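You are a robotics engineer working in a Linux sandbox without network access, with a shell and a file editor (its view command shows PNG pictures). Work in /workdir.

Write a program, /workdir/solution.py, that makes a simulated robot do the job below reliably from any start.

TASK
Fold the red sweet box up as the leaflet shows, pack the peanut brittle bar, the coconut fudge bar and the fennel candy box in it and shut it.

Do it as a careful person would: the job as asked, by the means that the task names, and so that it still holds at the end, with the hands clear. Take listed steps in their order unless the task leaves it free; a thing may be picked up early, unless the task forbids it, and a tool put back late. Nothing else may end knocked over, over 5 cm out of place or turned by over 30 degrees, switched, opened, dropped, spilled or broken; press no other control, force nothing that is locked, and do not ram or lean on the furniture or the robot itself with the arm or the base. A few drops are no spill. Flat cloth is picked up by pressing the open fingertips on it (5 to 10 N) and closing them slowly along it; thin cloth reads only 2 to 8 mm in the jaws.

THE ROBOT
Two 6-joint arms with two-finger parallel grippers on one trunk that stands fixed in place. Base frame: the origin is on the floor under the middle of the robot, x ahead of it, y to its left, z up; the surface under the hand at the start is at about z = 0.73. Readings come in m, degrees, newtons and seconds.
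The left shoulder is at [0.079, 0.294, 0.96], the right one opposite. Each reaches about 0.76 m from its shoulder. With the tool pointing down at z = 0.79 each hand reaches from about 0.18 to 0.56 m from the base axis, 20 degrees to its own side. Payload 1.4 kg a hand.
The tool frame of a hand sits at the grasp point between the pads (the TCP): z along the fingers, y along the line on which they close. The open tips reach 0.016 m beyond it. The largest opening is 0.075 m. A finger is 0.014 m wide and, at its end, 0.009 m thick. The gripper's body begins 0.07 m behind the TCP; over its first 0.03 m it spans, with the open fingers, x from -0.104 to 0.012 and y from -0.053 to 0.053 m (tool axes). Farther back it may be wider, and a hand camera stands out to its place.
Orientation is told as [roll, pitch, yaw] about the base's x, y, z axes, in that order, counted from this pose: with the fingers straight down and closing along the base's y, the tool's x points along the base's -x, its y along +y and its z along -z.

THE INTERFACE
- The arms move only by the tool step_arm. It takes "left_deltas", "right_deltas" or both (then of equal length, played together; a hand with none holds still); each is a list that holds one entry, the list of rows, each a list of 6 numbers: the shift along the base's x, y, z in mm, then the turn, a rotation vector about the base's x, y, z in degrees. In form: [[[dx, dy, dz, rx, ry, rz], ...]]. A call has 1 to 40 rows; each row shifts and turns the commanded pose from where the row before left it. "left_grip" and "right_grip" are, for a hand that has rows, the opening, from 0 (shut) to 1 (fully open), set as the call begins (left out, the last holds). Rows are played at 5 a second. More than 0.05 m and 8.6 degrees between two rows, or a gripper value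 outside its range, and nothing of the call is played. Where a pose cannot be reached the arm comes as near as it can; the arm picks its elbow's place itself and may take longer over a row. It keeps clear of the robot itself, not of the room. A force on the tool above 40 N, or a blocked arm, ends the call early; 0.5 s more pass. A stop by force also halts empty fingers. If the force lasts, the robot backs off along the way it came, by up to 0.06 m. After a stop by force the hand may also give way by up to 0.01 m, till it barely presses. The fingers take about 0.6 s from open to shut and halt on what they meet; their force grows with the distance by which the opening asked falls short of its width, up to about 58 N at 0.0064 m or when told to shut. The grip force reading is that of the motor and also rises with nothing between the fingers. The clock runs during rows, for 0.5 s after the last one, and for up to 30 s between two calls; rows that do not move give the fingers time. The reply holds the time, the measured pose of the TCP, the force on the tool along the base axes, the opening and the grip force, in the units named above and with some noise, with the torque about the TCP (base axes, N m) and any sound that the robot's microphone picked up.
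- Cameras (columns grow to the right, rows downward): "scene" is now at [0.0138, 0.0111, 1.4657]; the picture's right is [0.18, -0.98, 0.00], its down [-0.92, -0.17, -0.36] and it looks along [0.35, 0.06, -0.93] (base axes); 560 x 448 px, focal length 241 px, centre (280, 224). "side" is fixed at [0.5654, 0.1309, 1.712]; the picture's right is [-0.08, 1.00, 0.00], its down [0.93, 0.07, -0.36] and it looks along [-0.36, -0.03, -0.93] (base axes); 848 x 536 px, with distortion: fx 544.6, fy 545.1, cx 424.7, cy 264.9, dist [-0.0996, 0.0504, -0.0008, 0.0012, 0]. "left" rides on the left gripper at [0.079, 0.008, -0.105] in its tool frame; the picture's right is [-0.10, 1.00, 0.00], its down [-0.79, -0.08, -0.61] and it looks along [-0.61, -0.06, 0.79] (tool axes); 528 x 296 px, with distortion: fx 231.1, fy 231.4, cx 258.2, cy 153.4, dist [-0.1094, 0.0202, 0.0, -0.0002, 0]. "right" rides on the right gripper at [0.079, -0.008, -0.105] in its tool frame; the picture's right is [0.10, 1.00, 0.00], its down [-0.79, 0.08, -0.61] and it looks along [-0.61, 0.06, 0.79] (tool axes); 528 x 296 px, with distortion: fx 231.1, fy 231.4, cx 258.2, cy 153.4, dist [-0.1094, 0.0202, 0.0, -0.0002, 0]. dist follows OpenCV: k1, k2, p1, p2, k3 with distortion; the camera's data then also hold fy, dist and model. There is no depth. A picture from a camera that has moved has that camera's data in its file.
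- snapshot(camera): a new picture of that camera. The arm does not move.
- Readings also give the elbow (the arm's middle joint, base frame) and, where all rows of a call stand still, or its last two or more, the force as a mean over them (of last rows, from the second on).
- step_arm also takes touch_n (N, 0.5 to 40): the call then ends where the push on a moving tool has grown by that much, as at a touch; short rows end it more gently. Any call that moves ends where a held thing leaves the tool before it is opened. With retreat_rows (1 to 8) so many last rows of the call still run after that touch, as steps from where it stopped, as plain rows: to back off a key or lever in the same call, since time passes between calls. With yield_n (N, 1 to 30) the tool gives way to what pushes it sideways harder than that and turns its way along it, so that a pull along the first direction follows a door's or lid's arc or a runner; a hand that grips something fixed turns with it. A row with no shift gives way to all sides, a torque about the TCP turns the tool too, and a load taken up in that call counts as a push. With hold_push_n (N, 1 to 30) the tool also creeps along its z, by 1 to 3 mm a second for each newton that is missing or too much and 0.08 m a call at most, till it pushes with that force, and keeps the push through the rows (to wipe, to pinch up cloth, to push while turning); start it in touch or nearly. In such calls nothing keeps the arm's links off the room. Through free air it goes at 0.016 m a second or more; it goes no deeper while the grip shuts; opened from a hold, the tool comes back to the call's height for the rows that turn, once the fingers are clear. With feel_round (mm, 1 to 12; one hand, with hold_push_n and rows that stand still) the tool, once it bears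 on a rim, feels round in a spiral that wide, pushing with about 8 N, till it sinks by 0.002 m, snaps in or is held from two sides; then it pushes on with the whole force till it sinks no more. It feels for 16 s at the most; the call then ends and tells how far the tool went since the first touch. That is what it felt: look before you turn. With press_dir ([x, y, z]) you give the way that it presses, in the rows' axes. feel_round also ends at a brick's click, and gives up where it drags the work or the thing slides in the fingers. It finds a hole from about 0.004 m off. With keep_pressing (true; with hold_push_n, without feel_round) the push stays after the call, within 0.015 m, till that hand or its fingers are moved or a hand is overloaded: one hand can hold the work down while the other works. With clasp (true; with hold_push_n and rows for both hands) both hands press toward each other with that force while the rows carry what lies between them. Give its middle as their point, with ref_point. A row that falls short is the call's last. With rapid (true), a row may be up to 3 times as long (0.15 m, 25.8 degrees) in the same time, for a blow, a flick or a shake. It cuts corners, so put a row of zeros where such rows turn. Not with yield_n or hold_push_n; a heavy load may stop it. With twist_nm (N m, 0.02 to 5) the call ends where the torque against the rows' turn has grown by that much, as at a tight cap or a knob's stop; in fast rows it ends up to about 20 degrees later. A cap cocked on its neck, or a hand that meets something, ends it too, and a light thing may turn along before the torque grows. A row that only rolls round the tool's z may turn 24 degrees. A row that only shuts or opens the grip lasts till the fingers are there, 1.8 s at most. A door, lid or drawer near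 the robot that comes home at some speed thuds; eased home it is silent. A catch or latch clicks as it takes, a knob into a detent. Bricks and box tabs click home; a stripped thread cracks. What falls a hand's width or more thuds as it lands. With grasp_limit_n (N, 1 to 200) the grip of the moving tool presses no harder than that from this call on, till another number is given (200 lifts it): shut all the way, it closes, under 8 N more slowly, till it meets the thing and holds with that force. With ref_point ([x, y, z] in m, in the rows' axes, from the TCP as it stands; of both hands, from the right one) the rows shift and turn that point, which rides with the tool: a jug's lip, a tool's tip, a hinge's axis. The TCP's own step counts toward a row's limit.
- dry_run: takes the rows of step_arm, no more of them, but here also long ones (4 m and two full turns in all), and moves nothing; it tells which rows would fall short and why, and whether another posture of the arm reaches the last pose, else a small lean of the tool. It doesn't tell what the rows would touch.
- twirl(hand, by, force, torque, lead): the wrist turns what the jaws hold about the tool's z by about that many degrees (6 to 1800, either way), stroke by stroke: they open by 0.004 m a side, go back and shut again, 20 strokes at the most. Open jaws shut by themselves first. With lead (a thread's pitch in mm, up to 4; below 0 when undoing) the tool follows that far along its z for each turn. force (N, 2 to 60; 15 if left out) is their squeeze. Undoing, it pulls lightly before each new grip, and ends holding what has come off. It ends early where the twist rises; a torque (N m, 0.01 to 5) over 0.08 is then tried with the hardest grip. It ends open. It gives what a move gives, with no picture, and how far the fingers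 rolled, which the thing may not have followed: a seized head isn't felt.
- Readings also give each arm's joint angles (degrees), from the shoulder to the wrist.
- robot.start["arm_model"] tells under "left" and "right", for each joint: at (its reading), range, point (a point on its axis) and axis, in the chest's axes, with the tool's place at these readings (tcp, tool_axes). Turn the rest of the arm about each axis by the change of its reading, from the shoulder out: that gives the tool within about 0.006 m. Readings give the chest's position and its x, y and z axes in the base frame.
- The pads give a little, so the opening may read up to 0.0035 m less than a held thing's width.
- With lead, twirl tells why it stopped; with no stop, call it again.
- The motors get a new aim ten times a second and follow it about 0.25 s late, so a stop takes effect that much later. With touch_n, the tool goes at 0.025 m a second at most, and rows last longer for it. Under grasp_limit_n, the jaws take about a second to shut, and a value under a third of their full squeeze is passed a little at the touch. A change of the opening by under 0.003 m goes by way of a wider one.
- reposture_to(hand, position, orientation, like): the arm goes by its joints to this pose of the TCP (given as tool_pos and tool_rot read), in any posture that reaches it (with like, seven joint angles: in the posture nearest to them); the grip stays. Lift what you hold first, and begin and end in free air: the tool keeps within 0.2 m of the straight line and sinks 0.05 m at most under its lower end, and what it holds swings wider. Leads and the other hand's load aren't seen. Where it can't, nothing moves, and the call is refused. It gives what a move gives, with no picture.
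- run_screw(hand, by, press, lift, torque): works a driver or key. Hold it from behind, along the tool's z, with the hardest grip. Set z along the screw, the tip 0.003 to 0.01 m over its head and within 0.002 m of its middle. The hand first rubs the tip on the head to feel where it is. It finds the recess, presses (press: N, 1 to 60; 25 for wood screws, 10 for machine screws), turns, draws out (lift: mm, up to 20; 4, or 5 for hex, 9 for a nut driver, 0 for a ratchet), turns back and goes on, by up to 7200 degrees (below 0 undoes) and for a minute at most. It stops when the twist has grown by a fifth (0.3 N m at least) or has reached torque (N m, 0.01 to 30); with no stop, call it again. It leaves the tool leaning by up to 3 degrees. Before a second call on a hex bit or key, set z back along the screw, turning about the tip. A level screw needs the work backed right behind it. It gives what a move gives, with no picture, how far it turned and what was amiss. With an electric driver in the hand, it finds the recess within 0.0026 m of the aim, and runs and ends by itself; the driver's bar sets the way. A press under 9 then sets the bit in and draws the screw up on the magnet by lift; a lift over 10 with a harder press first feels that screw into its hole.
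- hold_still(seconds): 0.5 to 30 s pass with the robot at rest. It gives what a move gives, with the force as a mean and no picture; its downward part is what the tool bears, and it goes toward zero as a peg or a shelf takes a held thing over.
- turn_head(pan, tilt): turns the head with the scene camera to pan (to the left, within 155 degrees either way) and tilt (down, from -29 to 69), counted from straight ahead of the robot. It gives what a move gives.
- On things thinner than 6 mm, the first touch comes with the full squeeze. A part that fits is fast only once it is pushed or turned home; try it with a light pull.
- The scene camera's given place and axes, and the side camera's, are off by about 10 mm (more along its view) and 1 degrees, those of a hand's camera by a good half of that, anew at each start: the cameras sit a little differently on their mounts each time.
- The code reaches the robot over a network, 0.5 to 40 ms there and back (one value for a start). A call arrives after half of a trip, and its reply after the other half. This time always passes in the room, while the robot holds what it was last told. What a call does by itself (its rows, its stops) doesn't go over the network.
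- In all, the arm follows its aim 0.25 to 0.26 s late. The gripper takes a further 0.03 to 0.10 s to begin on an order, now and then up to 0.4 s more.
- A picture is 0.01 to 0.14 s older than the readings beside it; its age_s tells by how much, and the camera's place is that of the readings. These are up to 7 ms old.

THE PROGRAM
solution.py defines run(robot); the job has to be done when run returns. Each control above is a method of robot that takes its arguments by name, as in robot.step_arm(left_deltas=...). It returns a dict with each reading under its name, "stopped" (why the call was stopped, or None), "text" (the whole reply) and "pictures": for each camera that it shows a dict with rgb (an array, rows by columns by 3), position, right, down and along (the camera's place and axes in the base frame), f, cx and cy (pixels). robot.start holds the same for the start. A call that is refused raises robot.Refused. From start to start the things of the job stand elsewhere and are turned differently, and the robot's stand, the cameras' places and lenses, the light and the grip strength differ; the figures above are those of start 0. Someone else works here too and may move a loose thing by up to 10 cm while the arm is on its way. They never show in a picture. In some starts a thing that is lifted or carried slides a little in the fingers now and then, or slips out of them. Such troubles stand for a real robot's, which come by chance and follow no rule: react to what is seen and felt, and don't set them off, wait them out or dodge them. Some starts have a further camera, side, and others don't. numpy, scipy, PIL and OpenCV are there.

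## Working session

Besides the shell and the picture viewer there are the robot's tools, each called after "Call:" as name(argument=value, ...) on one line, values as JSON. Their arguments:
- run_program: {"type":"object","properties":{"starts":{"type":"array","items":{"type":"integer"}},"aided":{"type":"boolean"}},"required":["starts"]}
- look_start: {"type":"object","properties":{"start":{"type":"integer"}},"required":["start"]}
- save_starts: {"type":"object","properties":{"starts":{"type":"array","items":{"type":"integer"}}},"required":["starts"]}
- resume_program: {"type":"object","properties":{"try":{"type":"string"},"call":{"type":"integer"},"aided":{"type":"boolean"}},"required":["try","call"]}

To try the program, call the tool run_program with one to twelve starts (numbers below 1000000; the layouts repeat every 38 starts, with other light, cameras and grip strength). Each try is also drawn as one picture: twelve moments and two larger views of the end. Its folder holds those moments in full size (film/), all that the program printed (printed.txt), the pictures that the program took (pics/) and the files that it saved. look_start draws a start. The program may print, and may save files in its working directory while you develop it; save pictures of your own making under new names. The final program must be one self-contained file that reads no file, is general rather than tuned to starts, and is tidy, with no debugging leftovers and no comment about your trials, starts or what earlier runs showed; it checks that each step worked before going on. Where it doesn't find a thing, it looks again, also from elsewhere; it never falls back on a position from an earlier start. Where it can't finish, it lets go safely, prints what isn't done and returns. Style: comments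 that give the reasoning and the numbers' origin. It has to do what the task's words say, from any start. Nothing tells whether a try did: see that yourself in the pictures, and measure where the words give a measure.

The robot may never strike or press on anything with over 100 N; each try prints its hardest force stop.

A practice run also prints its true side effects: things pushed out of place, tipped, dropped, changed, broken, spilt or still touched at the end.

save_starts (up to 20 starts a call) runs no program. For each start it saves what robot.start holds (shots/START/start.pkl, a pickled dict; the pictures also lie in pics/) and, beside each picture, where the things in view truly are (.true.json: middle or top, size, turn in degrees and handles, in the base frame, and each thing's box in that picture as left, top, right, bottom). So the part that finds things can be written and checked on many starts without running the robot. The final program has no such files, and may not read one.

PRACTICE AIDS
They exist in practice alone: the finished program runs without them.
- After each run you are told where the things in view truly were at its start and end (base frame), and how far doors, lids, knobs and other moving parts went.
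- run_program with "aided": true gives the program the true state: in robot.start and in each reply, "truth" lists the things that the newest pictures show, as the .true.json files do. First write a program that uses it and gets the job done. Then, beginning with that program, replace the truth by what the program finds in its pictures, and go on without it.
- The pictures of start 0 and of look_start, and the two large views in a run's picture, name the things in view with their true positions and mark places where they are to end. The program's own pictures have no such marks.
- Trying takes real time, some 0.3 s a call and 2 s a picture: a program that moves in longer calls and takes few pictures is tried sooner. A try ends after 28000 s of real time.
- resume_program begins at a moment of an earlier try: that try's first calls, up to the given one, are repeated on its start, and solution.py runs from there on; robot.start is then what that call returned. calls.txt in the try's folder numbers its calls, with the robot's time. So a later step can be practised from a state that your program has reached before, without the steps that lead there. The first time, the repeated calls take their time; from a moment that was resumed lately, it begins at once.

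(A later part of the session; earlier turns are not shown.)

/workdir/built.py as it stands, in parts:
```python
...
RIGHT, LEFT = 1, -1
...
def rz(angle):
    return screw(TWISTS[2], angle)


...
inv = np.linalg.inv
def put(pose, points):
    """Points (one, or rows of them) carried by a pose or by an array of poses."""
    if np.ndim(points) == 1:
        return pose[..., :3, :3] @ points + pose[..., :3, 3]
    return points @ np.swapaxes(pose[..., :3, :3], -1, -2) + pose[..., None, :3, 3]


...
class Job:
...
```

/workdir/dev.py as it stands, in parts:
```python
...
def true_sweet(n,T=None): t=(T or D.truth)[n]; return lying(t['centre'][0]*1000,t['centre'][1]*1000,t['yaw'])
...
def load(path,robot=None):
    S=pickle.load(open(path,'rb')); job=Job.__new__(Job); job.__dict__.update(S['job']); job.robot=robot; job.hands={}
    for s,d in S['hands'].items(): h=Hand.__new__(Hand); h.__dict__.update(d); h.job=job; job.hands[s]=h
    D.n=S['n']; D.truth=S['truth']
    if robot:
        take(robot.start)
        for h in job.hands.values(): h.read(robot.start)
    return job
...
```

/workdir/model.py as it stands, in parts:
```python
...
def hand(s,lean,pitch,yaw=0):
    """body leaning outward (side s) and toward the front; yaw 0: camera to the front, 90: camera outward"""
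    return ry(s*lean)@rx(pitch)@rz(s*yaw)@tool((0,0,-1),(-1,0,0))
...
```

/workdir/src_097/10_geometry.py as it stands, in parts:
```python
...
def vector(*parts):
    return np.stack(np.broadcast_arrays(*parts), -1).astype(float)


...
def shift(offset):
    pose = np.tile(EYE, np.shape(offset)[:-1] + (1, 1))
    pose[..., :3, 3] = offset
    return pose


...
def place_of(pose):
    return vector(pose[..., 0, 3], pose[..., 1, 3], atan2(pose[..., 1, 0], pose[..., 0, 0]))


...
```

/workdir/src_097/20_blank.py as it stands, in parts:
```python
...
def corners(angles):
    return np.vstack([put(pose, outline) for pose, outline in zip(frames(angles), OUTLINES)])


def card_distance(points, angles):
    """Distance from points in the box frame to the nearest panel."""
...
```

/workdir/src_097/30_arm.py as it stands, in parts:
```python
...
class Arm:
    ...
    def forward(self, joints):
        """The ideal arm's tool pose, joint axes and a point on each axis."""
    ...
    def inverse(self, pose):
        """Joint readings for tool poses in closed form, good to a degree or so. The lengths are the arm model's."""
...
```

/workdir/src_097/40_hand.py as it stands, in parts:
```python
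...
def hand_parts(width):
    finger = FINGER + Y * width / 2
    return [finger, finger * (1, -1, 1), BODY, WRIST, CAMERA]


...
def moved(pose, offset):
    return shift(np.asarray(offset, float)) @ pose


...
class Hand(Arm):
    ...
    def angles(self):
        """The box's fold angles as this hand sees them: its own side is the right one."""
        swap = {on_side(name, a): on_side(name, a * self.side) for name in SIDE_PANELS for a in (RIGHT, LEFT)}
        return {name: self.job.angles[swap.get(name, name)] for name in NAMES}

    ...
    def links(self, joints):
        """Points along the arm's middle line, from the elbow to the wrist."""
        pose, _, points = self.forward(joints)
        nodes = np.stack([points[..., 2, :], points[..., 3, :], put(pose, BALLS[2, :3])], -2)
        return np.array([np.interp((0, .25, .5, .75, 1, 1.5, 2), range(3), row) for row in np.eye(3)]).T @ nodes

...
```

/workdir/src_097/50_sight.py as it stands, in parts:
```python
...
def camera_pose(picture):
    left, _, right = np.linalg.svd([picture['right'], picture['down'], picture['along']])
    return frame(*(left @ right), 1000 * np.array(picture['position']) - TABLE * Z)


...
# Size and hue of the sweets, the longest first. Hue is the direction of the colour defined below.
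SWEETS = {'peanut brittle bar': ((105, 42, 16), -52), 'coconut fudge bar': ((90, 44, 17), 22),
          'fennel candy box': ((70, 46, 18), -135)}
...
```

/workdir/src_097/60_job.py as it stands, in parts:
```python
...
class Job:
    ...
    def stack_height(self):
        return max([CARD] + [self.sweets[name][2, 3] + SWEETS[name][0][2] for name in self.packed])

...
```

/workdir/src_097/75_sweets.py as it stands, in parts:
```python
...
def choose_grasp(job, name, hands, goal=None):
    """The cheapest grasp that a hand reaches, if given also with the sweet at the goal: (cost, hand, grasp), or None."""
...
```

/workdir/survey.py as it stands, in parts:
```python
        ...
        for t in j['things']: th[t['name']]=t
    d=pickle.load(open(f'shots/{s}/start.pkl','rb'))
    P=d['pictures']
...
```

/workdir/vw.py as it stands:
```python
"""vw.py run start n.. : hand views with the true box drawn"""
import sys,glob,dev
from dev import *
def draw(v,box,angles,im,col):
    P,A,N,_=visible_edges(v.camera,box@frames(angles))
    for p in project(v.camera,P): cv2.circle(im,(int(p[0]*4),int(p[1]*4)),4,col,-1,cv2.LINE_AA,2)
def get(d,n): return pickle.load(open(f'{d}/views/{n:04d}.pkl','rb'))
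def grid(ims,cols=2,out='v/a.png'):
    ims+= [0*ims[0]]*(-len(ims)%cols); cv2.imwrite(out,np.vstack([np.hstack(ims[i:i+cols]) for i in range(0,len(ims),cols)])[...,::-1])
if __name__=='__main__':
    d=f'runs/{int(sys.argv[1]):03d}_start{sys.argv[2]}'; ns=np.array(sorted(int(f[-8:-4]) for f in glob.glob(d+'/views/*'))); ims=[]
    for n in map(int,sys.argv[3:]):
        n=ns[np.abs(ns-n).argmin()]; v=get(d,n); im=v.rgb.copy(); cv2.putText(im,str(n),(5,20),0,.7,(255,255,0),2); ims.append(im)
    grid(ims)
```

```bash
cd /workdir; cat src/40_hand.py; cat src/90_run.py
```

```text
# ---------------------------------------------------------------------------------------------------- the hands

DOWN = frame(-Y, -X, -Z)            # in the box frame: fingers down, closing along x, the camera toward the front
FLIP = np.diag([1., -1, 1, 1])      # keeps a mirrored tool frame right-handed
OPEN = 75
ARM_GAP = 160                       # the robot stops an arm whose middle line comes this near to the other's
BEAM = np.array([(-200, -421, 73), (147, 421, 117)])        # the plate that the arms stand on; it can overhang the table


def finger_points(spacing, length):
    """Points on the finger at +y when the jaws are shut: a blunt tip, and a gusset that grows toward the tool's -x."""
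    zs, backs, thicknesses = np.transpose([(-55, -65, 19), (-40, -52, 19), (-26, -41, 13), (-13, -30, 9),
                                           (0, -19, 9), (8, -11, 9), (16, -5, 9)])
    return np.array([(x, y, z) for z in np.arange(16, -length, -spacing)
                     for back in [np.interp(z, zs, backs)] for x in np.linspace(back, 6, 2 + int((6 - back) / spacing / 2))
                     for y in (0, np.interp(z, zs, thicknesses))])


def block(low, high, spacing):
    """Points on the surface of a cuboid."""
    axes = [np.linspace(a, b, 2 + int((b - a) / spacing)) for a, b in zip(low, high)]
    points = vector(*np.meshgrid(*axes)).reshape(-1, 3)
    return points[((points == low) | (points == high)).any(1)]


FINGER = finger_points(9, 70)
BODY = block((-104, -53, -100), (12, 53, -70), 22)
WRIST = block((-80, -36, -190), (-10, 36, -125), 40)
CAMERA = put(shift(vector(79, 0, -105)) @ ry(-37.6), block((-21, -21, -25), (21, 21, 0), 30))
BALLS = np.array([(-45, 0, -85, 58), (-45, 0, -125, 52), (-44, 0, -166, 52), (75, 0, -115, 28),
                  (0, 0, 5, 12), (-25, 0, -40, 35)], float)         # the hand in rough: centres and radii
# The robot refuses any command that brings one of these balls to the beam or the shoulder. They were mapped with dry runs.
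GUARD = np.array([(x, y * side, z, radius) for x, y, z, radius in (
    (-5, 37, 4, 31), (-4.5, 44, -28, 31), (-4, 51, -59, 31), (-75, 41, -53, 42), (-71, 28, -104, 42), (-44, 0, -87, 46),
    (-48, 0, -135, 46), (-50, 0, -181, 46), (89, 0, -119, 27), (63, 0, -117, 27)) for side in {1, np.sign(-y) or 1}])


def beam_distance(points):
    beyond = np.maximum(BEAM[0] - points, points - BEAM[1])
    return norm(np.maximum(beyond, 0)) + np.minimum(beyond.max(-1), 0)


def hand_parts(width):
    finger = FINGER + Y * width / 2
    return [finger, finger * (1, -1, 1), BODY, WRIST, CAMERA]


def tilted(lean, pitch, yaw=0):
    """Tool axes in the box frame: its body leans toward +x and pitches to the front; at yaw 90 the camera is at +x."""
    return ry(lean) @ rx(pitch) @ rz(yaw) @ DOWN


def at(place, turn, point=TIP):
    """The pose with these axes that has a point of the tool at the place."""
    return shift(np.asarray(place, float)) @ turn @ shift(-np.asarray(point, float))


def moved(pose, offset):
    return shift(np.asarray(offset, float)) @ pose


def backed(pose, distance):
    return pose @ shift(-distance * Z)


def random_turns(rng, count):
    """Tool axes with the fingers within 60 degrees of straight down."""
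    return rz(rng.uniform(0, 360, count)) @ ry(180 - 60 * np.sqrt(rng.random(count))) @ rz(rng.uniform(0, 360, count))


def ramp(a, b, count):
    """Evenly spaced values after a, up to b."""
    return np.linspace(a, b, count + 1)[1:]


class Hand(Arm):
    """go and travel take world poses; move and approach take poses in the box frame, mirrored for the left hand."""

    def __init__(self, job, side):
        super().__init__(side, job.robot.start)
        self.job, self.mirror = job, np.diag([side, 1., 1, 1])
        self.flip = EYE if side == RIGHT else FLIP
        self.mount = inv(self.reported) @ camera_pose(job.robot.start['pictures'][self.name])
        self.load = np.zeros((0, 3))                # points of a sweet in the jaws
        self.holding = None                         # the grip with which it holds the box

    @property
    def other(self):
        return self.job.hands[-self.side]

    @property
    def angles(self):
        """The box's fold angles as this hand sees them: its own side is the right one."""
        swap = {on_side(name, a): on_side(name, a * self.side) for name in SIDE_PANELS for a in (RIGHT, LEFT)}
        return {name: self.job.angles[swap.get(name, name)] for name in NAMES}

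    def expect(self, *outcomes):
        self.job.expect(*[{on_side(name, self.side): angle for name, angle in outcome.items()} for outcome in outcomes])

    def world(self, poses, box=None):
        return (self.job.box if box is None else box) @ self.mirror @ poses @ self.flip

    def local(self, poses):
        return self.mirror @ inv(self.job.box) @ poses @ self.flip

    def here(self):
        return self.local(self.pose())

    def there(self):
        return self.local(self.aim)

    def go(self, *poses, grip=None, squeeze=200, force=None, point=TIP, step=30, turn=7, wait=0):
        """Move in straight lines through the poses, by at most step mm and turn degrees a row.

        force is what the given point of the tool presses with at the end; a plain number presses down.
        """
        way, last = [], self.aim
        for pose in np.concatenate([np.reshape(part, (-1, 4, 4)) for part in poses or [last]]):
            change = difference(pose, last)
            way += list(between(last, pose, ramp(0, 1, 1 + int(max(norm(change[:3]) / step, norm(change[3:]) / turn)))))
            last = pose
        if force is None:
            force, point = self.force, self.point
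        force = -force * Z if np.isscalar(force) else force
        way += [last] * (int(norm(force - self.force) / 4) - len(way))      # a quicker rise trips the force stop
        extras = {} if grip is None else {self.name + '_grip': min(grip / OPEN, 1), 'grasp_limit_n': squeeze}
        rows = np.vstack([self.rows(np.array(way), force, np.asarray(point, float)), np.zeros((wait, 6))])
        for first in range(0, len(rows), 40):
            reply = self.job.call('step_arm', **{self.name + '_deltas': [rows[first:first + 40].tolist()]}, **extras)
            if any('out of reach' in key for key in reply):
                self.settle()
                raise OutOfReach(f'the {self.name} hand fell short')
            if reply['stopped']:
                # Card that slides off a fingertip stops a call too. That is harmless, but both arms go slack.
                holder = self.other.aim, self.other.force, self.other.point
                self.reset()
                self.other.reset()
                if 'left the tool' not in reply['stopped']:
                    raise Trouble(reply['stopped'])
                if self.other.holding:
                    self.other.go(holder[0], force=holder[1], point=holder[2])
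                nearest = norm(difference(np.array(way), self.aim) * (1, 1, 1, 3, 3, 3)).argmin()
                return self.go(way[nearest:], grip=grip, squeeze=squeeze, force=force, point=point, step=step, wait=wait)
        return reply

    def settle(self):
        """Command the present pose outright. After rows that fell short, the robot's command is not what they add up to."""
        pose, listed = self.reported, list(self.listed)
        self.reset()
        self.job.call('reposture_to', hand=self.name, position=((pose[:3, 3] + TABLE * Z) / 1000).tolist(), like=listed,
                      orientation=Rotation.from_matrix((pose @ ry(180))[:3, :3]).as_euler('xyz', True).tolist())

    def lag(self):
        """How far the tool is from its aim; a degree counts as 3 mm."""
        return norm(difference(self.aim, self.pose()) * (1, 1, 1, 3, 3, 3))

    def check_arrival(self, most):
        if self.lag() > most:
            self.settle()
            raise OutOfReach(f'the {self.name} arm did not arrive')

    def move(self, *poses, force=None, point=TIP, **options):
        if force is not None and not np.isscalar(force):
            force = (self.job.box @ self.mirror)[:3, :3] @ force
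        return self.go(*map(self.world, poses), force=force, point=put(self.flip, np.asarray(point, float)), **options)

    def insist(self, point, direction, most=8):
        """Push harder along a direction of the box frame until the point has got to its aim. Returns the push."""
        way = (self.job.box @ self.mirror)[:3, :3] @ direction
        point = put(self.flip, np.asarray(point, float))
        for _ in range(3):
            short = (put(self.aim, point) - put(self.pose(), point)) @ way
            softness = 1000 * DEG * SOFTNESS @ self.torques(self.joints, way, point) ** 2       # mm for each N
            force = self.force + way * short / softness
            if abs(short) < 2.5 or norm(force) > most:
                break
            self.go(force=force, point=point)
        return self.force @ way

    # ---- keeping clear

    def links(self, joints):
        """Points along the arm's middle line, from the elbow to the wrist."""
        pose, _, points = self.forward(joints)
        nodes = np.stack([points[..., 2, :], points[..., 3, :], put(pose, BALLS[2, :3])], -2)
        return np.array([np.interp((0, .25, .5, .75, 1, 1.5, 2), range(3), row) for row in np.eye(3)]).T @ nodes

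    def points(self, poses, width):
        return put(poses, np.vstack([*hand_parts(width), self.load]))

    def bulk(self):
        """The hand and the forearm where they are now, as convex sets of points."""
        links, cube = self.links(self.joints), block((-45,) * 3, (45,) * 3, 99)
        return ([put(self.pose(), part) for part in hand_parts(self.width)]
                + [np.vstack([a + cube, b + cube]) for a, b in zip(links, links[1:])])

    def elbow_room(self, poses, joints):
        """Distance of the hand and the forearm from the room's things and from where the robot refuses to go."""
        commands, _, points = self.forward(joints)
        shoulder, forearm, room = points[..., 1:2, :], points[..., 2:4, :], self.job.room
        centres, guards = put(poses, BALLS[:, :3]), put(commands, GUARD[:, :3])
        mast = norm(centres[..., :2]) - 15
        gaps = [np.minimum(room.clearance(centres), mast) - BALLS[:, 3],
                np.minimum(room.clearance(forearm) - 45, beam_distance(forearm) - 65),
                np.minimum(beam_distance(guards), norm(guards - shoulder) - 40) - GUARD[:, 3]]
        return np.concatenate(gaps, -1).min(-1)

    def ease(self, poses):
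        """How comfortably the hand has each pose: degrees to a joint's limit, or half the mm to an obstacle."""
        joints = self.inverse(poses)
        return np.minimum(self.margin(joints), self.elbow_room(poses, joints) / 2)

    def clearances(self, joints, width):
        """Distances from the table, the card, the other hand, the room and the other arm, and what is wanted of each."""
        poses = self.true(joints)[0]
        points = self.points(poses, width)
        other = self.other
        hand = cKDTree(other.points(other.pose(), other.width)).query(points, distance_upper_bound=60)[0]
        arm = cKDTree(other.links(other.joints)).query(self.links(joints))[0] - ARM_GAP
        found = vector(points[..., 2].min(-1), self.job.card_distance(points).min(-1), np.minimum(hand.min(-1), 60),
                       self.elbow_room(poses, joints), arm.min(-1))
        return found, np.array([45, 22, 30, 15, 12])

    def travel(self, pose, grip=None):
        """Go to a pose through free air, by the joints; where the direct way is not clear, round by sampled points."""
        goal, miss = self.solve(pose)
        if miss > 10:
            raise OutOfReach(f'the {self.name} arm cannot reach')
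        width, ends = self.width if grip is None else grip, np.array([self.planned, goal])
        at_ends, wanted = self.clearances(ends, width)
        best, options = (-np.inf, None), [ends]
        for attempt in range(12):
            for nodes in options:
                counts = 1 + (np.abs(np.diff(nodes, axis=0)).max(-1) / 4).astype(int)
                path = np.vstack([ramp(a, b, count) for a, b, count in zip(nodes, nodes[1:], counts)])
                tips = put(self.forward(np.vstack([ends[0], path]))[0], TIP)
                gone = np.cumsum(norm(np.diff(tips, axis=0)))[:, None]
                # Near its ends a way may be as tight as they are.
                needed = np.minimum(wanted, np.minimum(at_ends[0] + .25 * gone, at_ends[1] + .25 * (gone[-1] - gone)))
                score = min((self.clearances(path, width)[0] - needed).min(), -2) - len(path) / 50
                best = max(best, (score, path), key=lambda option: option[0])
            if best[0] > -4 - attempt / 2:
                if self.permitted(best[1]):
                    self.go(self.true(best[1])[0], grip=grip, force=0, step=50, turn=8.5)
                    return self.check_arrival(18)
                best = -np.inf, None
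            options = [np.vstack([ends[0], *self.detours(pose, 40 + 15 * attempt), goal]) for _ in range(10)]
        raise OutOfReach(f'the {self.name} hand finds no clear way')

    def permitted(self, path):
        """Whether the robot lets the arm pass through these joint angles."""
        commands = np.concatenate([[self.command], self.forward(path[::-1][::1 + len(path) // 40][::-1])[0]])
        rows = difference(commands[1:], commands[:-1])
        return 'fall short' not in self.job.call('dry_run', **{self.name + '_deltas': [rows.tolist()]})['text']

    def detours(self, pose, size):
        """One or two random sets of joint angles above the ends of a way."""
        rng, ends = self.job.rng, (self.aim, pose)
        if rng.random() < .4:
            ends = [self.true((self.planned + self.inverse(pose)) / 2)[0]]
        for end in ends:
            via = moved(backed(end, rng.uniform(0, size)), rng.normal(0, size / 3, 3) + Z * rng.uniform(0, size))
            yield np.clip(self.inverse(via), np.maximum(self.low + 3, (-180, -90, 25, -90, 0, -120)), self.high - 3)

    def retreat(self):
        """Let go of whatever the fingers touch, and draw them back."""
        self.holding, self.load = None, np.zeros((0, 3))
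        self.job.fresh &= not 5 < self.job.angles['back'] < 45      # the box may rock back
        self.go(force=0)
        self.go(grip=max(self.width + 10, 26), wait=3)
        for back, up in ((50, 15), (25, 40), (0, 50)):
            pose = moved(backed(self.aim, back), up * Z)
            if self.ease(pose) > min(self.ease(self.aim), 2):
                return self.go(pose, step=15)

    def approach(self, pose, grip=None):
        self.travel(self.world(pose), grip)

    def upright(self, places, tilt=0, yaw=0):
        """World poses with the fingertips at the places, the camera toward the shoulder and the fingers tilted outward."""
        away = places - self.pivots[0]
        return at(places, rz(atan2(away[..., 1], away[..., 0])) @ ry(180 - tilt) @ rz(yaw))

    def park(self):
        """Get out of the other hand's way."""
        poses = np.array([self.upright(vector(x, -self.side * y, z), tilt)
                          for z, tilt in ((280, 22), (215, 0)) for y in (350, 305, 260) for x in (290, 250, 330)])
        found, wanted = self.clearances(self.inverse(poses), OPEN)
        pose = poses[np.minimum((found - wanted).min(1), np.minimum(self.ease(poses) - 5, 0)).argmax()]
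        if norm(put(self.aim, TIP) - put(pose, TIP)) > 20:
            self.travel(pose)

    def clear_way(self):
        if not self.other.holding:
            self.other.park()

    # ---- looking

    def snap(self):
        view = View(self, self.job.call('snapshot', camera=self.name)['pictures'][self.name])
        self.blind = view.border | shadow(self.mount, *hand_parts(OPEN)[:3])
        return view

    def snap_from(self, pose):
        """A list with the view from there, or an empty one if the hand cannot get there."""
        try:
            self.travel(pose, OPEN)
        except OutOfReach:
            return []
        return [self.snap()]

    def lookouts(self, points, near, far):
        """Random poses with the camera aimed at the points, their joint angles, and the share of the points in view."""
        rng, count = self.job.rng, 4000
        turns = random_turns(rng, count)
        # The aim lies above the picture's middle, clear of the fingers.
        aims = self.mount @ rx(rng.uniform(0, 22, count)) @ shift(np.outer(rng.uniform(near, far, count), Z))
        poses = shift((points.min(0) + points.max(0)) / 2 - (turns @ aims)[:, :3, 3]) @ turns
        poses = poses[(self.ease(poses) > 8) & ((poses @ self.mount)[:, 0, 3] > 200)][:300]     # not from over the beam
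        joints = self.inverse(poses)
        found, wanted = self.clearances(joints, OPEN)
        poses, joints = (values[(found > wanted + 5).all(1)] for values in (poses, joints))
        return poses, joints, 1 - look_up(self.blind, project(EYE, put(inv(poses @ self.mount), points))).mean(-1)
# ---------------------------------------------------------------------------------------------------- the job

def stages(job):
    """The job in the leaflet's order: what to reach, how to tell that it is reached, the step, and how often to try it."""
    def past(name, angle, side=RIGHT):
        return lambda: job.angles[on_side(name, side)] > angle

    yield 'raise the front wall', past('front', 80), partial(fold_front, job), 24
    yield 'raise the back wall', past('back', 84), partial(fold_back, job), 10
    for side, wall in ((RIGHT, 'back'), (RIGHT, 'front'), (LEFT, 'back'), (LEFT, 'front')):
        yield f'fold in the {wall} ears', past(wall + ' ear', 75, side), partial(fold_ear, job, side, wall), 5
    for side in (LEFT, RIGHT):
        yield 'lock the side walls', partial(side_locked, job, side), partial(fold_side, job, side), 16
    for name in SWEETS:
        yield f'pack the {name}', partial(job.packed.__contains__, name), partial(pack, job, name), 8
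    for side in (RIGHT, LEFT):
        yield "fold in the lid's wings", past('wing', 88, side), partial(fold_wing, job, side), 5
    yield 'fold the tuck flap', past('flap', 35), partial(fold_flap, job), 5
    yield 'shut the lid', past('lid', 86), partial(shut_lid, job), 8


def persist(job, reached, step, tries):
    """Look, and take the step again, until its aim is reached. Tells whether it was."""
    job.awkward = []
    for attempt in range(tries + 1):
        try:
            if job.tints:
                job.look()
            if reached():
                return True
            if attempt < tries:
                step()
        except Trouble as trouble:
            print('trouble:', trouble)
            if isinstance(trouble, OutOfReach) and job.tints:
                job.awkward.append(place_of(job.box))
            job.recover()
    return False


def run(robot):
    job = Job(robot)
    todo = [('find the blank and the sweets', lambda: job.fresh, job.survey, 3), *stages(job)]
    while todo and persist(job, *todo[0][1:]):
        todo.pop(0)
    job.recover()
    print('Not done: ' + ', '.join(dict.fromkeys(stage[0] for stage in todo)) if todo else 'The box is packed and shut.')
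```

```bash
cd /workdir; ls runs/097_start34 runs/097_start34/film | head -40; ls shots | tr '\n' ' '; grep -h "forearm" runs/09[57]*/log.txt | cut -c1-120 | head -20; grep -l forearm runs/09[257]*/log.txt
```

```text
runs/097_start34:
calls.txt
film
film.png
log.txt
looks
pics
printed.txt
solution.py
st
views

runs/097_start34/film:
00_0s.png
01_56s.png
02_101s.png
03_166s.png
04_272s.png
05_427s.png
06_664s.png
07_868s.png
08_1069s.png
09_1254s.png
10_1548s.png
11_1894s.png
0 1 10 11 12 13 14 15 16 17 18 19 2 20 21 22 23 24 25 26 27 28 29 3 30 31 32 33 34 35 36 37 4 5 6 7 8 9 146 188s NOTE  {'the left forearm leant on something, up to 13 N': ''}
147 189s NOTE  {'the left forearm leant on something, up to 14 N': ''}
327 551s NOTE  {'the left forearm leant on something, up to 13 N': ''}
328 552s NOTE  {'the left forearm leant on something, up to 13 N': ''}
355 596s NOTE  {'the left forearm leant on something, up to 10 N': ''}
356 597s NOTE  {'the left forearm leant on something, up to 10 N': ''}
379 631s NOTE  {'the left forearm leant on something, up to 9 N': ''}
380 632s NOTE  {'the left forearm leant on something, up to 9 N': ''}
677 1277s NOTE  {'the left forearm leant on something, up to 18 N': ''}
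380 694s NOTE  {'the left forearm leant on something, up to 8 N': ''}
381 694s NOTE  {'the left forearm leant on something, up to 15 N': ''}
382 695s NOTE  {'the left forearm leant on something, up to 12 N': ''}
383 697s NOTE  {'the left forearm leant on something, up to 5 N': ''}
348 616s NOTE  {'the left forearm leant on something, up to 5 N': ''}
349 617s NOTE  {'the left forearm leant on something, up to 4 N': ''}
722 1404s NOTE stopped in row 11 (left hand): the arm was blocked (forearm on something outside); the commanded pose is 
722 1404s PRINT trouble: stopped in row 11 (left hand): the arm was blocked (forearm on something outside); the commande
722 1404s TROUBLE Trouble('stopped in row 11 (left hand): the arm was blocked (forearm on something outside); the comman
729 1414s NOTE  {'the left forearm leant on something, up to 15 N': ''}
730 1415s NOTE  {'the left forearm leant on something, up to 15 N': ''}
runs/092_start16/log.txt
runs/092_start2/log.txt
runs/092_start28/log.txt
runs/095_start0/log.txt
runs/095_start1/log.txt
runs/095_start10/log.txt
runs/095_start11/log.txt
runs/095_start14/log.txt
runs/095_start22/log.txt
runs/095_start3/log.txt
runs/095_start4/log.txt
runs/095_start6/log.txt
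runs/097_start24/log.txt
runs/097_start26/log.txt
runs/097_start34/log.txt
```

Call:
look_start(start=34)

```text
clock: 0.0
left_tool_pos: [0.2907, 0.4206, 0.9705]
left_tool_rot: [0.8, 0.1, 0.3]
left_force: [0.3, 0.2, 0.0]
left_torque: [0.03, 0.01, 0.01]
left_gripper_width: 0.075
left_finger_force: 0.0
left_joint angles: [-23.3, 5.9, 0.0, 100.6, 73.3, 90.8, -23.1]
left_elbow: [0.1019, 0.3182, 1.2243]
right_tool_pos: [0.3447, -0.1902, 0.9423]
right_tool_rot: [0.5, 0.0, 0.2]
right_force: [-0.6, -1.1, 0.3]
right_torque: [0.01, 0.0, -0.01]
right_gripper_width: 0.075
right_finger_force: 0.1
right_joint angles: [18.3, 16.6, 0.0, 94.1, 69.1, 89.5, 18.1]
right_elbow: [0.1523, -0.2692, 1.2117]
chest position: [-0.0001, 0.0, 0.9599]
chest axes: [[1.0, 0.0, 0.0], [0.0, 1.0, 0.0], [0.0, 0.0, 1.0]]
pictures: runs/098_start34/pics/000_scene.png, runs/098_start34/pics/000_right.png, runs/098_start34/pics/000_left.png, runs/098_start34/pics/000_side.png
```

```bash
cd /workdir; python3 - <<'E'
import cv2,numpy as np
a=cv2.imread('runs/098_start34/pics/000_side.png'); b=cv2.imread('runs/097_start34/film/10_1548s.png'); print(a.shape,b.shape)
b=cv2.resize(b,None,fx=a.shape[0]/b.shape[0],fy=a.shape[0]/b.shape[0]); cv2.imwrite('v/a.png',np.hstack([a,b]))
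E
grep -n "forearm" runs/097_start24/log.txt runs/097_start26/log.txt | cut -c1-160; grep -E "^(740|741|302|303) " runs/097_start34/log.txt | cut -c1-400; tail -3 runs/097_start34/calls.txt | cut -c1-300
```

```text
(536, 848, 3) (400, 640, 3)
runs/097_start24/log.txt:335:460 882s NOTE  {'the right forearm leant on something, up to 7 N': ''}
runs/097_start26/log.txt:495:632 1322s NOTE  {'the left forearm leant on something, up to 12 N': ''}
302 534s NOTE  {'the right forearm leant on something, up to 27 N': ''}
303 536s NOTE stopped in row 6 (right hand): the arm was blocked; the commanded pose is now the measured one {'the right forearm leant on something, up to 36 N': '', 'stopped in row 6 (right hand)': 'the arm was blocked; the commanded pose is now the measured one'}
303 536s PRINT trouble: stopped in row 6 (right hand): the arm was blocked; the commanded pose is now the measured one
303 536s TROUBLE Trouble('stopped in row 6 (right hand): the arm was blocked; the commanded pose is now the measured one') ['counted:128', 'fold_ear:17', 'fold_ear:2133', 'approach:722', 'travel:689', 'go:584']
740 1429s travel:689 l [  1   3 102] err[ 1  7 10][2 0 0] F[0. 0. 0.] w41.3  | box[ 2.   0.5 -0.8] t1
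741 1430s NOTE stopped in row 4 (left hand): the arm was blocked (forearm on something outside); the commanded pose is now the measured one {'the left forearm leant on something, up to 12 N': '', 'stopped in row 4 (left hand)': 'the arm was blocked (forearm on something outside); the commanded pose is now the measured one'}
741 1430s PRINT trouble: the left hand finds no clear way
741 1430s TROUBLE OutOfReach('the left hand finds no clear way') ['counted:128', 'pack:1934', 'transfer:1855', 'travel:693']
970 1892.9 s reposture_to
971 1893.7 s reposture_to
972 1894.4 s reposture_to
```

View /workdir/v/a.png

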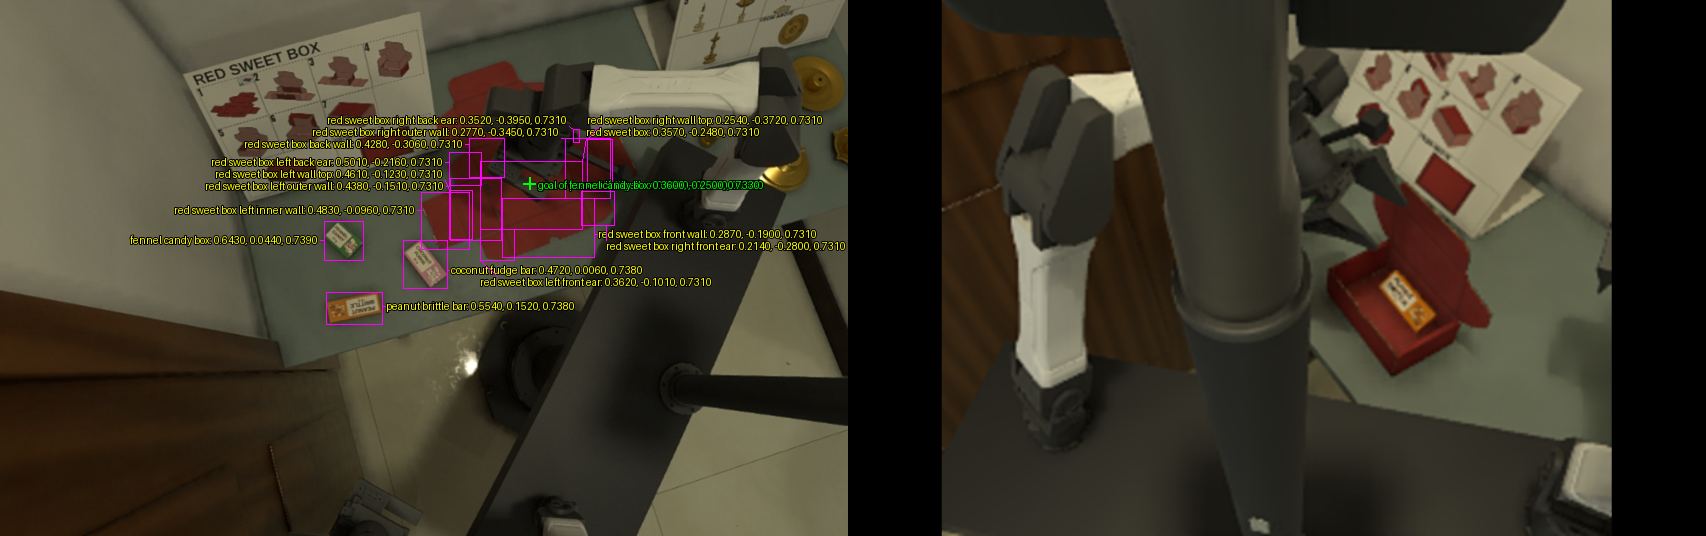

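```bash
cd /workdir; export OMP_NUM_THREADS=1; cat > t81.py <<'E'
import dev,glob,sys
from dev import *
def at_(d,n): return load([f for f in sorted(glob.glob(d+'/st/*')) if int(f.split('/')[-1][:4])<=n][-1])
for d,n,name,side in (('runs/097_start34',726,'peanut brittle bar',LEFT),('runs/097_start31',736,'peanut brittle bar',RIGHT),('runs/097_start17',9999,'',0)):
    if not name: break
    job=at_(d,n); hand=job.hands[side]; job.sweets[name]=job.G@true_sweet(name); print(place_of(job.box),place_of(job.sweets[name]),{k:round(v) for k,v in job.angles.items() if k in('back','lid','flap','wing')})
    goal=shift(vector(0,-4,job.stack_height()+1))
    for turn in (0,180):
        c=choose_grasp(job,name,[hand],job.box@goal@rz(turn))
        if not c: continue
        cost,_,g=c; print(turn,cost,'z axis',(goal@rz(turn)@g)[:3,2].round(2).tolist(),'x axis',(goal@rz(turn)@g)[:3,0].round(2).tolist())
        for up in (0,25,50,85,100):
            p=moved(job.box@goal@rz(turn)@g,up*Z); j=hand.inverse(p); L=hand.links(j)
            loc=put(inv(job.box),L)
            print(' ',up,[round(job.card_distance(put(p,q)).min()) for q in hand_parts(64)],card_distance(loc,job.angles).round().tolist(),loc[4].round(),loc[6].round())
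E
python3 t81.py; cat src/30_arm.py | sed -n 1,75p
```

```text
[ 360.6  -82.  -126.2] [515.  120.9  60. ] {'back': 89, 'lid': -1, 'flap': 1, 'wing': 1}
0 5.0 z axis [0.09, 0.0, -1.0] x axis [1.0, -0.0, 0.09]
  0 [3, 3, 10, 29, 43] [171.0, 121.0, 78.0, 61.0, 67.0, 66.0, 67.0] [-62.  -1. 258.] [-63.  -4. 184.]
  25 [10, 12, 11, 30, 44] [177.0, 125.0, 80.0, 61.0, 76.0, 66.0, 67.0] [-63.  -1. 283.] [-63.  -5. 209.]
  50 [13, 13, 12, 31, 45] [180.0, 129.0, 82.0, 61.0, 76.0, 73.0, 68.0] [-63.  -1. 308.] [-63.  -5. 234.]
  85 [27, 14, 13, 31, 46] [180.0, 133.0, 84.0, 61.0, 76.0, 75.0, 74.0] [-63.  -2. 343.] [-63.  -5. 269.]
  100 [41, 15, 13, 31, 46] [180.0, 135.0, 85.0, 61.0, 76.0, 75.0, 74.0] [-63.  -2. 358.] [-63.  -5. 284.]
180 5.0 z axis [-0.09, 0.0, -1.0] x axis [1.0, -0.0, -0.09]
  0 [3, 3, 10, 29, 40] [171.0, 120.0, 77.0, 60.0, 67.0, 65.0, 67.0] [-30.   1. 266.] [-31.  -4. 192.]
  25 [11, 13, 11, 30, 43] [177.0, 124.0, 78.0, 60.0, 80.0, 66.0, 67.0] [-30.   1. 291.] [-32.  -5. 217.]
  50 [13, 13, 12, 31, 44] [181.0, 127.0, 80.0, 60.0, 87.0, 76.0, 68.0] [-30.   1. 316.] [-32.  -5. 242.]
  85 [27, 15, 13, 31, 46] [181.0, 131.0, 82.0, 60.0, 88.0, 85.0, 77.0] [-30.   1. 351.] [-32.  -5. 277.]
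  100 [41, 15, 14, 32, 46] [181.0, 132.0, 82.0, 60.0, 88.0, 86.0, 83.0] [-30.   1. 366.] [-32.  -5. 292.]
[ 382.  -154.3  -88. ] [ 240.  -562.   149.2] {'back': 86, 'lid': -1, 'flap': 2, 'wing': 1}
0 10.0 z axis [0.17, 0.0, -0.98] x axis [0.98, -0.0, 0.17]
  0 [2, 3, 10, 36, 51] [115.0, 84.0, 62.0, 63.0, 71.0, 70.0, 70.0] [-79.   2. 258.] [-76.  -3. 184.]
  25 [8, 17, 16, 38, 53] [124.0, 89.0, 64.0, 62.0, 71.0, 70.0, 70.0] [-79.   2. 283.] [-76.  -3. 209.]
  50 [12, 19, 18, 40, 55] [132.0, 95.0, 66.0, 61.0, 71.0, 70.0, 70.0] [-79.   1. 308.] [-75.  -4. 234.]
  85 [28, 22, 21, 42, 57] [143.0, 102.0, 69.0, 61.0, 71.0, 70.0, 70.0] [-79.   1. 343.] [-75.  -4. 269.]
  100 [41, 23, 23, 43, 57] [147.0, 105.0, 70.0, 60.0, 71.0, 70.0, 69.0] [-78.   1. 358.] [-75.  -4. 284.]
180 10.0 z axis [-0.17, 0.0, -0.98] x axis [-0.98, 0.0, 0.17]
  0 [3, 2, 10, 35, 51] [122.0, 89.0, 66.0, 62.0, 69.0, 70.0, 70.0] [ 75.  -5. 257.] [ 75.  -2. 183.]
  25 [17, 8, 16, 38, 53] [137.0, 99.0, 69.0, 61.0, 69.0, 70.0, 70.0] [ 76.  -6. 282.] [ 75.  -3. 208.]
  50 [19, 12, 18, 40, 55] [151.0, 109.0, 74.0, 61.0, 69.0, 69.0, 70.0] [ 76.  -6. 308.] [ 75.  -3. 233.]
  85 [22, 28, 21, 42, 57] [169.0, 121.0, 80.0, 61.0, 69.0, 69.0, 70.0] [ 76.  -7. 343.] [ 75.  -4. 269.]
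  100 [23, 41, 23, 43, 57] [176.0, 126.0, 83.0, 61.0, 69.0, 69.0, 70.0] [ 76.  -7. 358.] [ 75.  -4. 284.]

# ---------------------------------------------------------------------------------------------------- the arms

TIP = np.array([0, 0, 16.])         # middle of the fingertips, in the tool frame

# The joints are soft. These figures, per joint from the shoulder out, were fitted to the hand cameras' true places.
FRICTION = np.array([.27, .85, .6, .5, .42, .45])       # how far a moving joint trails its command
SAG = np.array([.03, -.1, .35, -.2, 0, .03])            # where it rests, counted from its command
SOFTNESS = 1 / DEG / np.array([72, 65, 80, 12, 12.5, 12.5])     # degrees for each N m of outer load
FLEX = np.array([0, .05, .01, .48, .86, .71])           # unread bending, degrees for each N m of the arm's weight
GIVE = np.array([.06, .07, .06, .07, .11, .1])          # unread share of the lag behind the command
MASSES = np.array([0, 1.4, 1, .5, .4, .6])              # kg, the link after each joint

# What differs from start to start, with its mean and spread: the six joints' zeros, the shift and turn of the
# shoulder, and the shift and turn of the tool.
ERROR_MEAN = np.array([0, 0, .3, 0, 0, 0, 0, 0, 0, 0, -.85, 0, 1.65, 0, 0, 0, 0, 0])
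ERROR_SPREAD = np.array([.3, .4, .4, 3, 2, 3, 12, 4, 4, .2, .3, .2, .5, .5, .5, .3, .3, .3])


class Arm:
    """Where an arm truly is, and which commands put it where it should be."""

    def __init__(self, side, start):
        self.side, self.name = side, 'right' if side == RIGHT else 'left'
        model = start['arm_model'][self.name]
        self.live = [0, 1, 3, 4, 5, 6]                  # the third of the seven listed joints is a dummy
        chest = Z * (1000 * start['chest position'][2] - TABLE)
        self.axes = unit(np.array(model['axis'], float)[self.live])
        self.pivots = 1000 * np.array(model['point'])[self.live] + chest
        self.twists = np.array([twist(axis, point) for axis, point in zip(self.axes, self.pivots)])
        self.zero = np.array(model['at'])[self.live]
        self.low, self.high = np.array(model['range'], float)[self.live].T
        self.low[2] = 17                                # the elbow is straight at 14 degrees
        left, _, right = np.linalg.svd(np.array(model['tool_axes']))
        self.tool = frame(*(left @ right), 1000 * np.array(model['tcp']) + chest)
        self.errors = ERROR_MEAN.copy()
        self.read(start)
        self.reset()

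    def read(self, reply):
        roll, pitch, yaw = reply[self.name + '_tool_rot']
        position = 1000 * np.array(reply[self.name + '_tool_pos']) - TABLE * Z
        self.reported = shift(position) @ rz(yaw) @ ry(pitch) @ rx(roll) @ ry(180)
        # The joints are told to 0.1 degree only, so they are trimmed to fit the finer tool position.
        self.listed = reply[self.name + '_joint angles']
        joints = np.array(self.listed)[self.live]
        pose, axes, points = self.forward(joints)
        lever = np.cross(axes, pose[:3, 3] - points) * DEG
        self.joints = joints + lever @ np.linalg.solve(lever.T @ lever + 12 * np.eye(3), position - pose[:3, 3])
        self.width = 1000 * reply[self.name + '_gripper_width']

    def reset(self):
        """After a stop the robot takes the measured pose as its command."""
        self.command, self.commanded = self.reported, self.joints
        self.planned, self.lead = self.joints, np.zeros(6)
        self.aim = self.pose()
        self.force, self.point = np.zeros(3), np.zeros(3)

    def forward(self, joints):
        """The ideal arm's tool pose, joint axes and a point on each axis."""
        links = screw(self.twists, joints - self.zero)
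        for i in range(1, 6):
            links[..., i, :, :] = links[..., i - 1, :, :] @ links[..., i, :, :]
        axes = dot(links[..., :3, :3], self.axes[:, None])
        points = dot(links[..., :3, :3], self.pivots[:, None]) + links[..., :3, 3]
        return links[..., 5, :, :] @ self.tool, axes, points

    def true(self, joints, lag=0, errors=None):
        """Like forward, with the arm's errors and its bending under its own weight."""
        errors = self.errors if errors is None else errors
        pose, axes, points = self.forward(joints)
        centres = (points + points[..., [0, 2, 3, 4, 4, 5], :]) / 2
        centres[..., 4, :], centres[..., 5, :] = points[..., 5, :], put(pose, -100 * Z)
        outward = np.triu(np.ones((6, 6))) * MASSES
        weight = -9.81e-3 * np.cross(axes, outward @ centres - outward.sum(1)[:, None] * points)[..., 2]
```

```bash
cd /workdir; sed -n 736,744p runs/097_start34/calls.txt | cut -c1-200; sed -n 300,306p runs/097_start34/calls.txt | cut -c1-200; cp solution.py solution_097stub.py; cat > solution.py <<'E'
def run(robot):
    print({k: v for k, v in robot.start.items() if 'joint' in k or 'tool' in k or 'force' in k or 'elbow' in k})
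    robot.snapshot(camera='side')
    robot.turn_head(pan=0, tilt=60)
    robot.snapshot(camera='scene')
    robot.snapshot(camera='left')
    robot.snapshot(camera='right')
E
```

```text
736 1413.3 s step_arm
737 1414.6 s step_arm
738 1416.4 s dry_run
739 1424.9 s step_arm
740 1428.7 s step_arm
741 1430.5 s step_arm
742 1437.1 s reposture_to
743 1437.8 s step_arm
744 1439.2 s step_arm
300 524.1 s snapshot
301 525.6 s dry_run
302 534.2 s step_arm
303 535.7 s step_arm
304 536.5 s reposture_to
305 537.2 s step_arm
306 538.6 s step_arm
```

Call:
resume_program(try="097_start34", call=740, aided=true)

```text
start 34: the program crashed; ended at 1397 s after 2 calls; force stops 4, the hardest at 45 N; side effects: none; picture: runs/099_start34/film.png
truly, at the start (base frame, m): red sweet box middle [0.357, -0.248, 0.731], turned -130.0 degrees; peanut brittle bar middle [0.554, 0.152, 0.738], turned 41.0 degrees; red sweet box inside top [0.36, -0.25, 0.733], turned -130.0 degrees; coconut fudge bar middle [0.472, 0.006, 0.738], turned 157.0 degrees; fennel candy box middle [0.643, 0.044, 0.739], turned 167.0 degrees; red sweet box front wall middle [0.287, -0.19, 0.731], turned to 0.0 degrees (shut 90.0, open 0.0); red sweet box left front ear middle [0.362, -0.101, 0.731], turned to -0.0 degrees (shut 90.0, open 0.0); red sweet box left outer wall middle [0.438, -0.151, 0.731], turned to -0.0 degrees (shut 90.0, open 0.0); red sweet box left wall top middle [0.461, -0.123, 0.731], turned to 0.0 degrees (shut 90.0, open 0.0); red sweet box back wall middle [0.428, -0.306, 0.731], turned to -0.0 degrees (shut 90.0, open 0.0); red sweet box left back ear middle [0.501, -0.216, 0.731], turned to 0.0 degrees (shut 90.0, open 0.0); red sweet box right front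 ear middle [0.214, -0.28, 0.731], turned to -0.0 degrees (shut 90.0, open 0.0); red sweet box left inner wall middle [0.483, -0.096, 0.731], turned to 0.0 degrees (shut 90.0, open 0.0); red sweet box right outer wall middle [0.277, -0.345, 0.731], turned to -0.0 degrees (shut 90.0, open 0.0); red sweet box right wall top middle [0.254, -0.372, 0.731], turned to 0.0 degrees (shut 90.0, open 0.0); red sweet box right back ear middle [0.352, -0.395, 0.731], turned to 0.0 degrees (shut 90.0, open 0.0)
truly, at the end (base frame, m): red sweet box middle [0.298, -0.249, 0.732], turned -125.0 degrees; peanut brittle bar middle [0.554, 0.152, 0.738], turned 41.0 degrees; red sweet box inside top [0.301, -0.251, 0.733], turned -125.0 degrees; coconut fudge bar middle [0.267, -0.559, 0.738], turned 180.0 degrees; fennel candy box middle [0.643, 0.044, 0.739], turned 167.0 degrees; red sweet box left front ear middle [0.304, -0.112, 0.76], turned to -15.4 degrees (shut 90.0, open 0.0); red sweet box left outer wall middle [0.371, -0.146, 0.732], turned to 0.0 degrees (shut 90.0, open 0.0); red sweet box front wall middle [0.243, -0.21, 0.762], turned to 74.2 degrees (shut 90.0, open 0.0); red sweet box left wall top middle [0.392, -0.117, 0.732], turned to -0.1 degrees (shut 90.0, open 0.0); red sweet box left inner wall middle [0.412, -0.088, 0.732], turned to 0.1 degrees (shut 90.0, open 0.0); red sweet box left back ear middle [0.439, -0.206, 0.732], turned to 0.4 degrees (shut 90.0, open 0.0); red sweet box back wall middle [0.373, -0.302, 0.732], turned to -0.0 degrees (shut 90.0, open 0.0); red sweet box right front ear middle [0.17, -0.299, 0.759], turned to -18.8 degrees (shut 90.0, open 0.0); red sweet box left lid wing middle [0.508, -0.267, 0.732], turned to 0.3 degrees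 (shut 90.0, open 0.0); red sweet box right outer wall middle [0.225, -0.352, 0.731], turned to -0.0 degrees (shut 90.0, open 0.0); red sweet box lid middle [0.446, -0.354, 0.732], turned to 0.0 degrees (shut 90.0, open 0.0)
truly, parts that move: red sweet box front wall turns from 90 (shut) to 0 (open) degrees: 0 at the start, 0 to 152.4 on the way, 74.2 at the end; red sweet box left front ear turns from 90 (shut) to 0 (open) degrees: -0 at the start, -43.9 to 0.1 on the way, -15.4 at the end; red sweet box left outer wall turns from 90 (shut) to 0 (open) degrees: -0 at the start, -0 to 0.5 on the way, 0 at the end; red sweet box left wall top turns from 90 (shut) to 0 (open) degrees: 0 at the start, -0.1 to 0 on the way, -0.1 at the end; red sweet box back wall turns from 90 (shut) to 0 (open) degrees: -0 at the start, -0.1 to 1.3 on the way, -0 at the end; red sweet box left back ear turns from 90 (shut) to 0 (open) degrees: 0 at the start, 0 to 0.5 on the way, 0.4 at the end; red sweet box right front ear turns from 90 (shut) to 0 (open) degrees: -0 at the start, -43.9 to 0.1 on the way, -18.8 at the end; red sweet box left inner wall turns from 90 (shut) to 0 (open) degrees: 0 at the start, 0 to 0.1 on the way, 0.1 at the end
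{'left_tool_pos': [0.3242, -0.1247, 0.8851], 'left_tool_rot': [-21.6, -17.0, -39.6], 'left_force': [1.1, 0.4, 2.0], 'left_finger_force': 29.0, 'left_joint angles': [51.3, 44.5, 0.0, 66.8, 47.7, 72.2, 11.8], 'left_elbow': [0.1857, 0.1442, 1.1473], 'right_tool_pos': [0.2839, -0.3857, 1.0563], 'right_tool_rot': [-8.7, -31.0, -2.6], 'right_force': [0.6, 0.1, 0.4], 'right_finger_force': 0.2, 'right_joint angles': [-18.2, -24.6, 0.0, 109.3, 63.3, 90.4, -13.4], 'right_elbow': [-0.0251, -0.2689, 1.1993], "left joints allow a turn about the tool's z of": [130.0, -110.0]}
Traceback (most recent call last):
  File "solution.py", line 4, in run
    robot.turn_head(pan=0, tilt=60)
    ~~~~~~~~~~~~~~~^^^^^^^^^^^^^^^^
Refused: no such method
```

```bash
cd /workdir; cp solution_097stub.py solution.py; export OMP_NUM_THREADS=1; cat > t82.py <<'E'
import dev,glob,sys,pickle
from dev import *
from vw import grid
class R: pass
ims=[]
for s in map(int,sys.argv[1:]):
    r=R(); r.start=pickle.load(open(f'shots/{s}/start.pkl','rb')); job=Job(r)
    for cam in ('scene','side'):
        if cam not in r.start['pictures']: continue
        P=r.start['pictures'][cam]; C=camera_pose(P); K=np.array([[P['f'],0,P['cx']],[0,P.get('fy',P['f']),P['cy']],[0,0,1]]); dist=np.array(P.get('dist',[0]*5),float)
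        def pr(p): l=put(inv(C),np.atleast_2d(p)); return cv2.projectPoints(l.astype(float),np.zeros(3),np.zeros(3),K,dist)[0][:,0],l[:,2]
        for h in job.hands.values():
            pose,axes,pts=h.forward(h.joints); S=4 if cam=='scene' else 2
            im=cv2.resize(np.clip(255*(P['rgb']/255.)**.6,0,255).astype(np.uint8),None,fx=S,fy=S,interpolation=cv2.INTER_CUBIC)
            def ball(c,rad,col): p,z=pr(c); cv2.circle(im,tuple((p[0]*S).astype(int)),int(S*P['f']*rad/z[0]),col,1,cv2.LINE_AA)
            w=put(pose,(-44,0,-185))
            if s==int(sys.argv[1]) and cam=='scene': print(put(inv(pose),pts[3:]),axes[3:]@pose[:3,:3],corners(dict(back=90)).max(0))
            ball(pts[3],3,(255,0,0)); ball(w,3,(0,255,0)); ball(pose[:3,3],3,(0,0,255))
            for k in (-1,1): ball(w+k*60*axes[4],33,(255,255,0) if k>0 else (0,255,255))
            c=np.clip((pr(w)[0][0]*S).astype(int),200,np.array(im.shape[1::-1])-200); ims.append(im[c[1]-200:c[1]+200,c[0]-200:c[0]+200].copy())
grid(ims,4)
E
python3 t82.py 0 34 12 && echo ok
```

```text
[[ -44.3   -0.4 -240.3]
 [ -77.8   20.5 -166.2]
 [ -44.1    0.  -130.9]] [[ 0.5  0.9 -0. ]
 [ 0.9 -0.5 -0. ]
 [ 0.  -0.   1. ]] [228.5  60.3 239.8]
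[[ -44.2    0.5 -240.3]
 [ -81.4  -12.6 -166.3]
 [ -44.     0.  -131. ]] [[-0.3  0.9  0. ]
 [-0.9 -0.3  0. ]
 [-0.  -0.  -1. ]] [228.5  60.3 239.8]
ok
```

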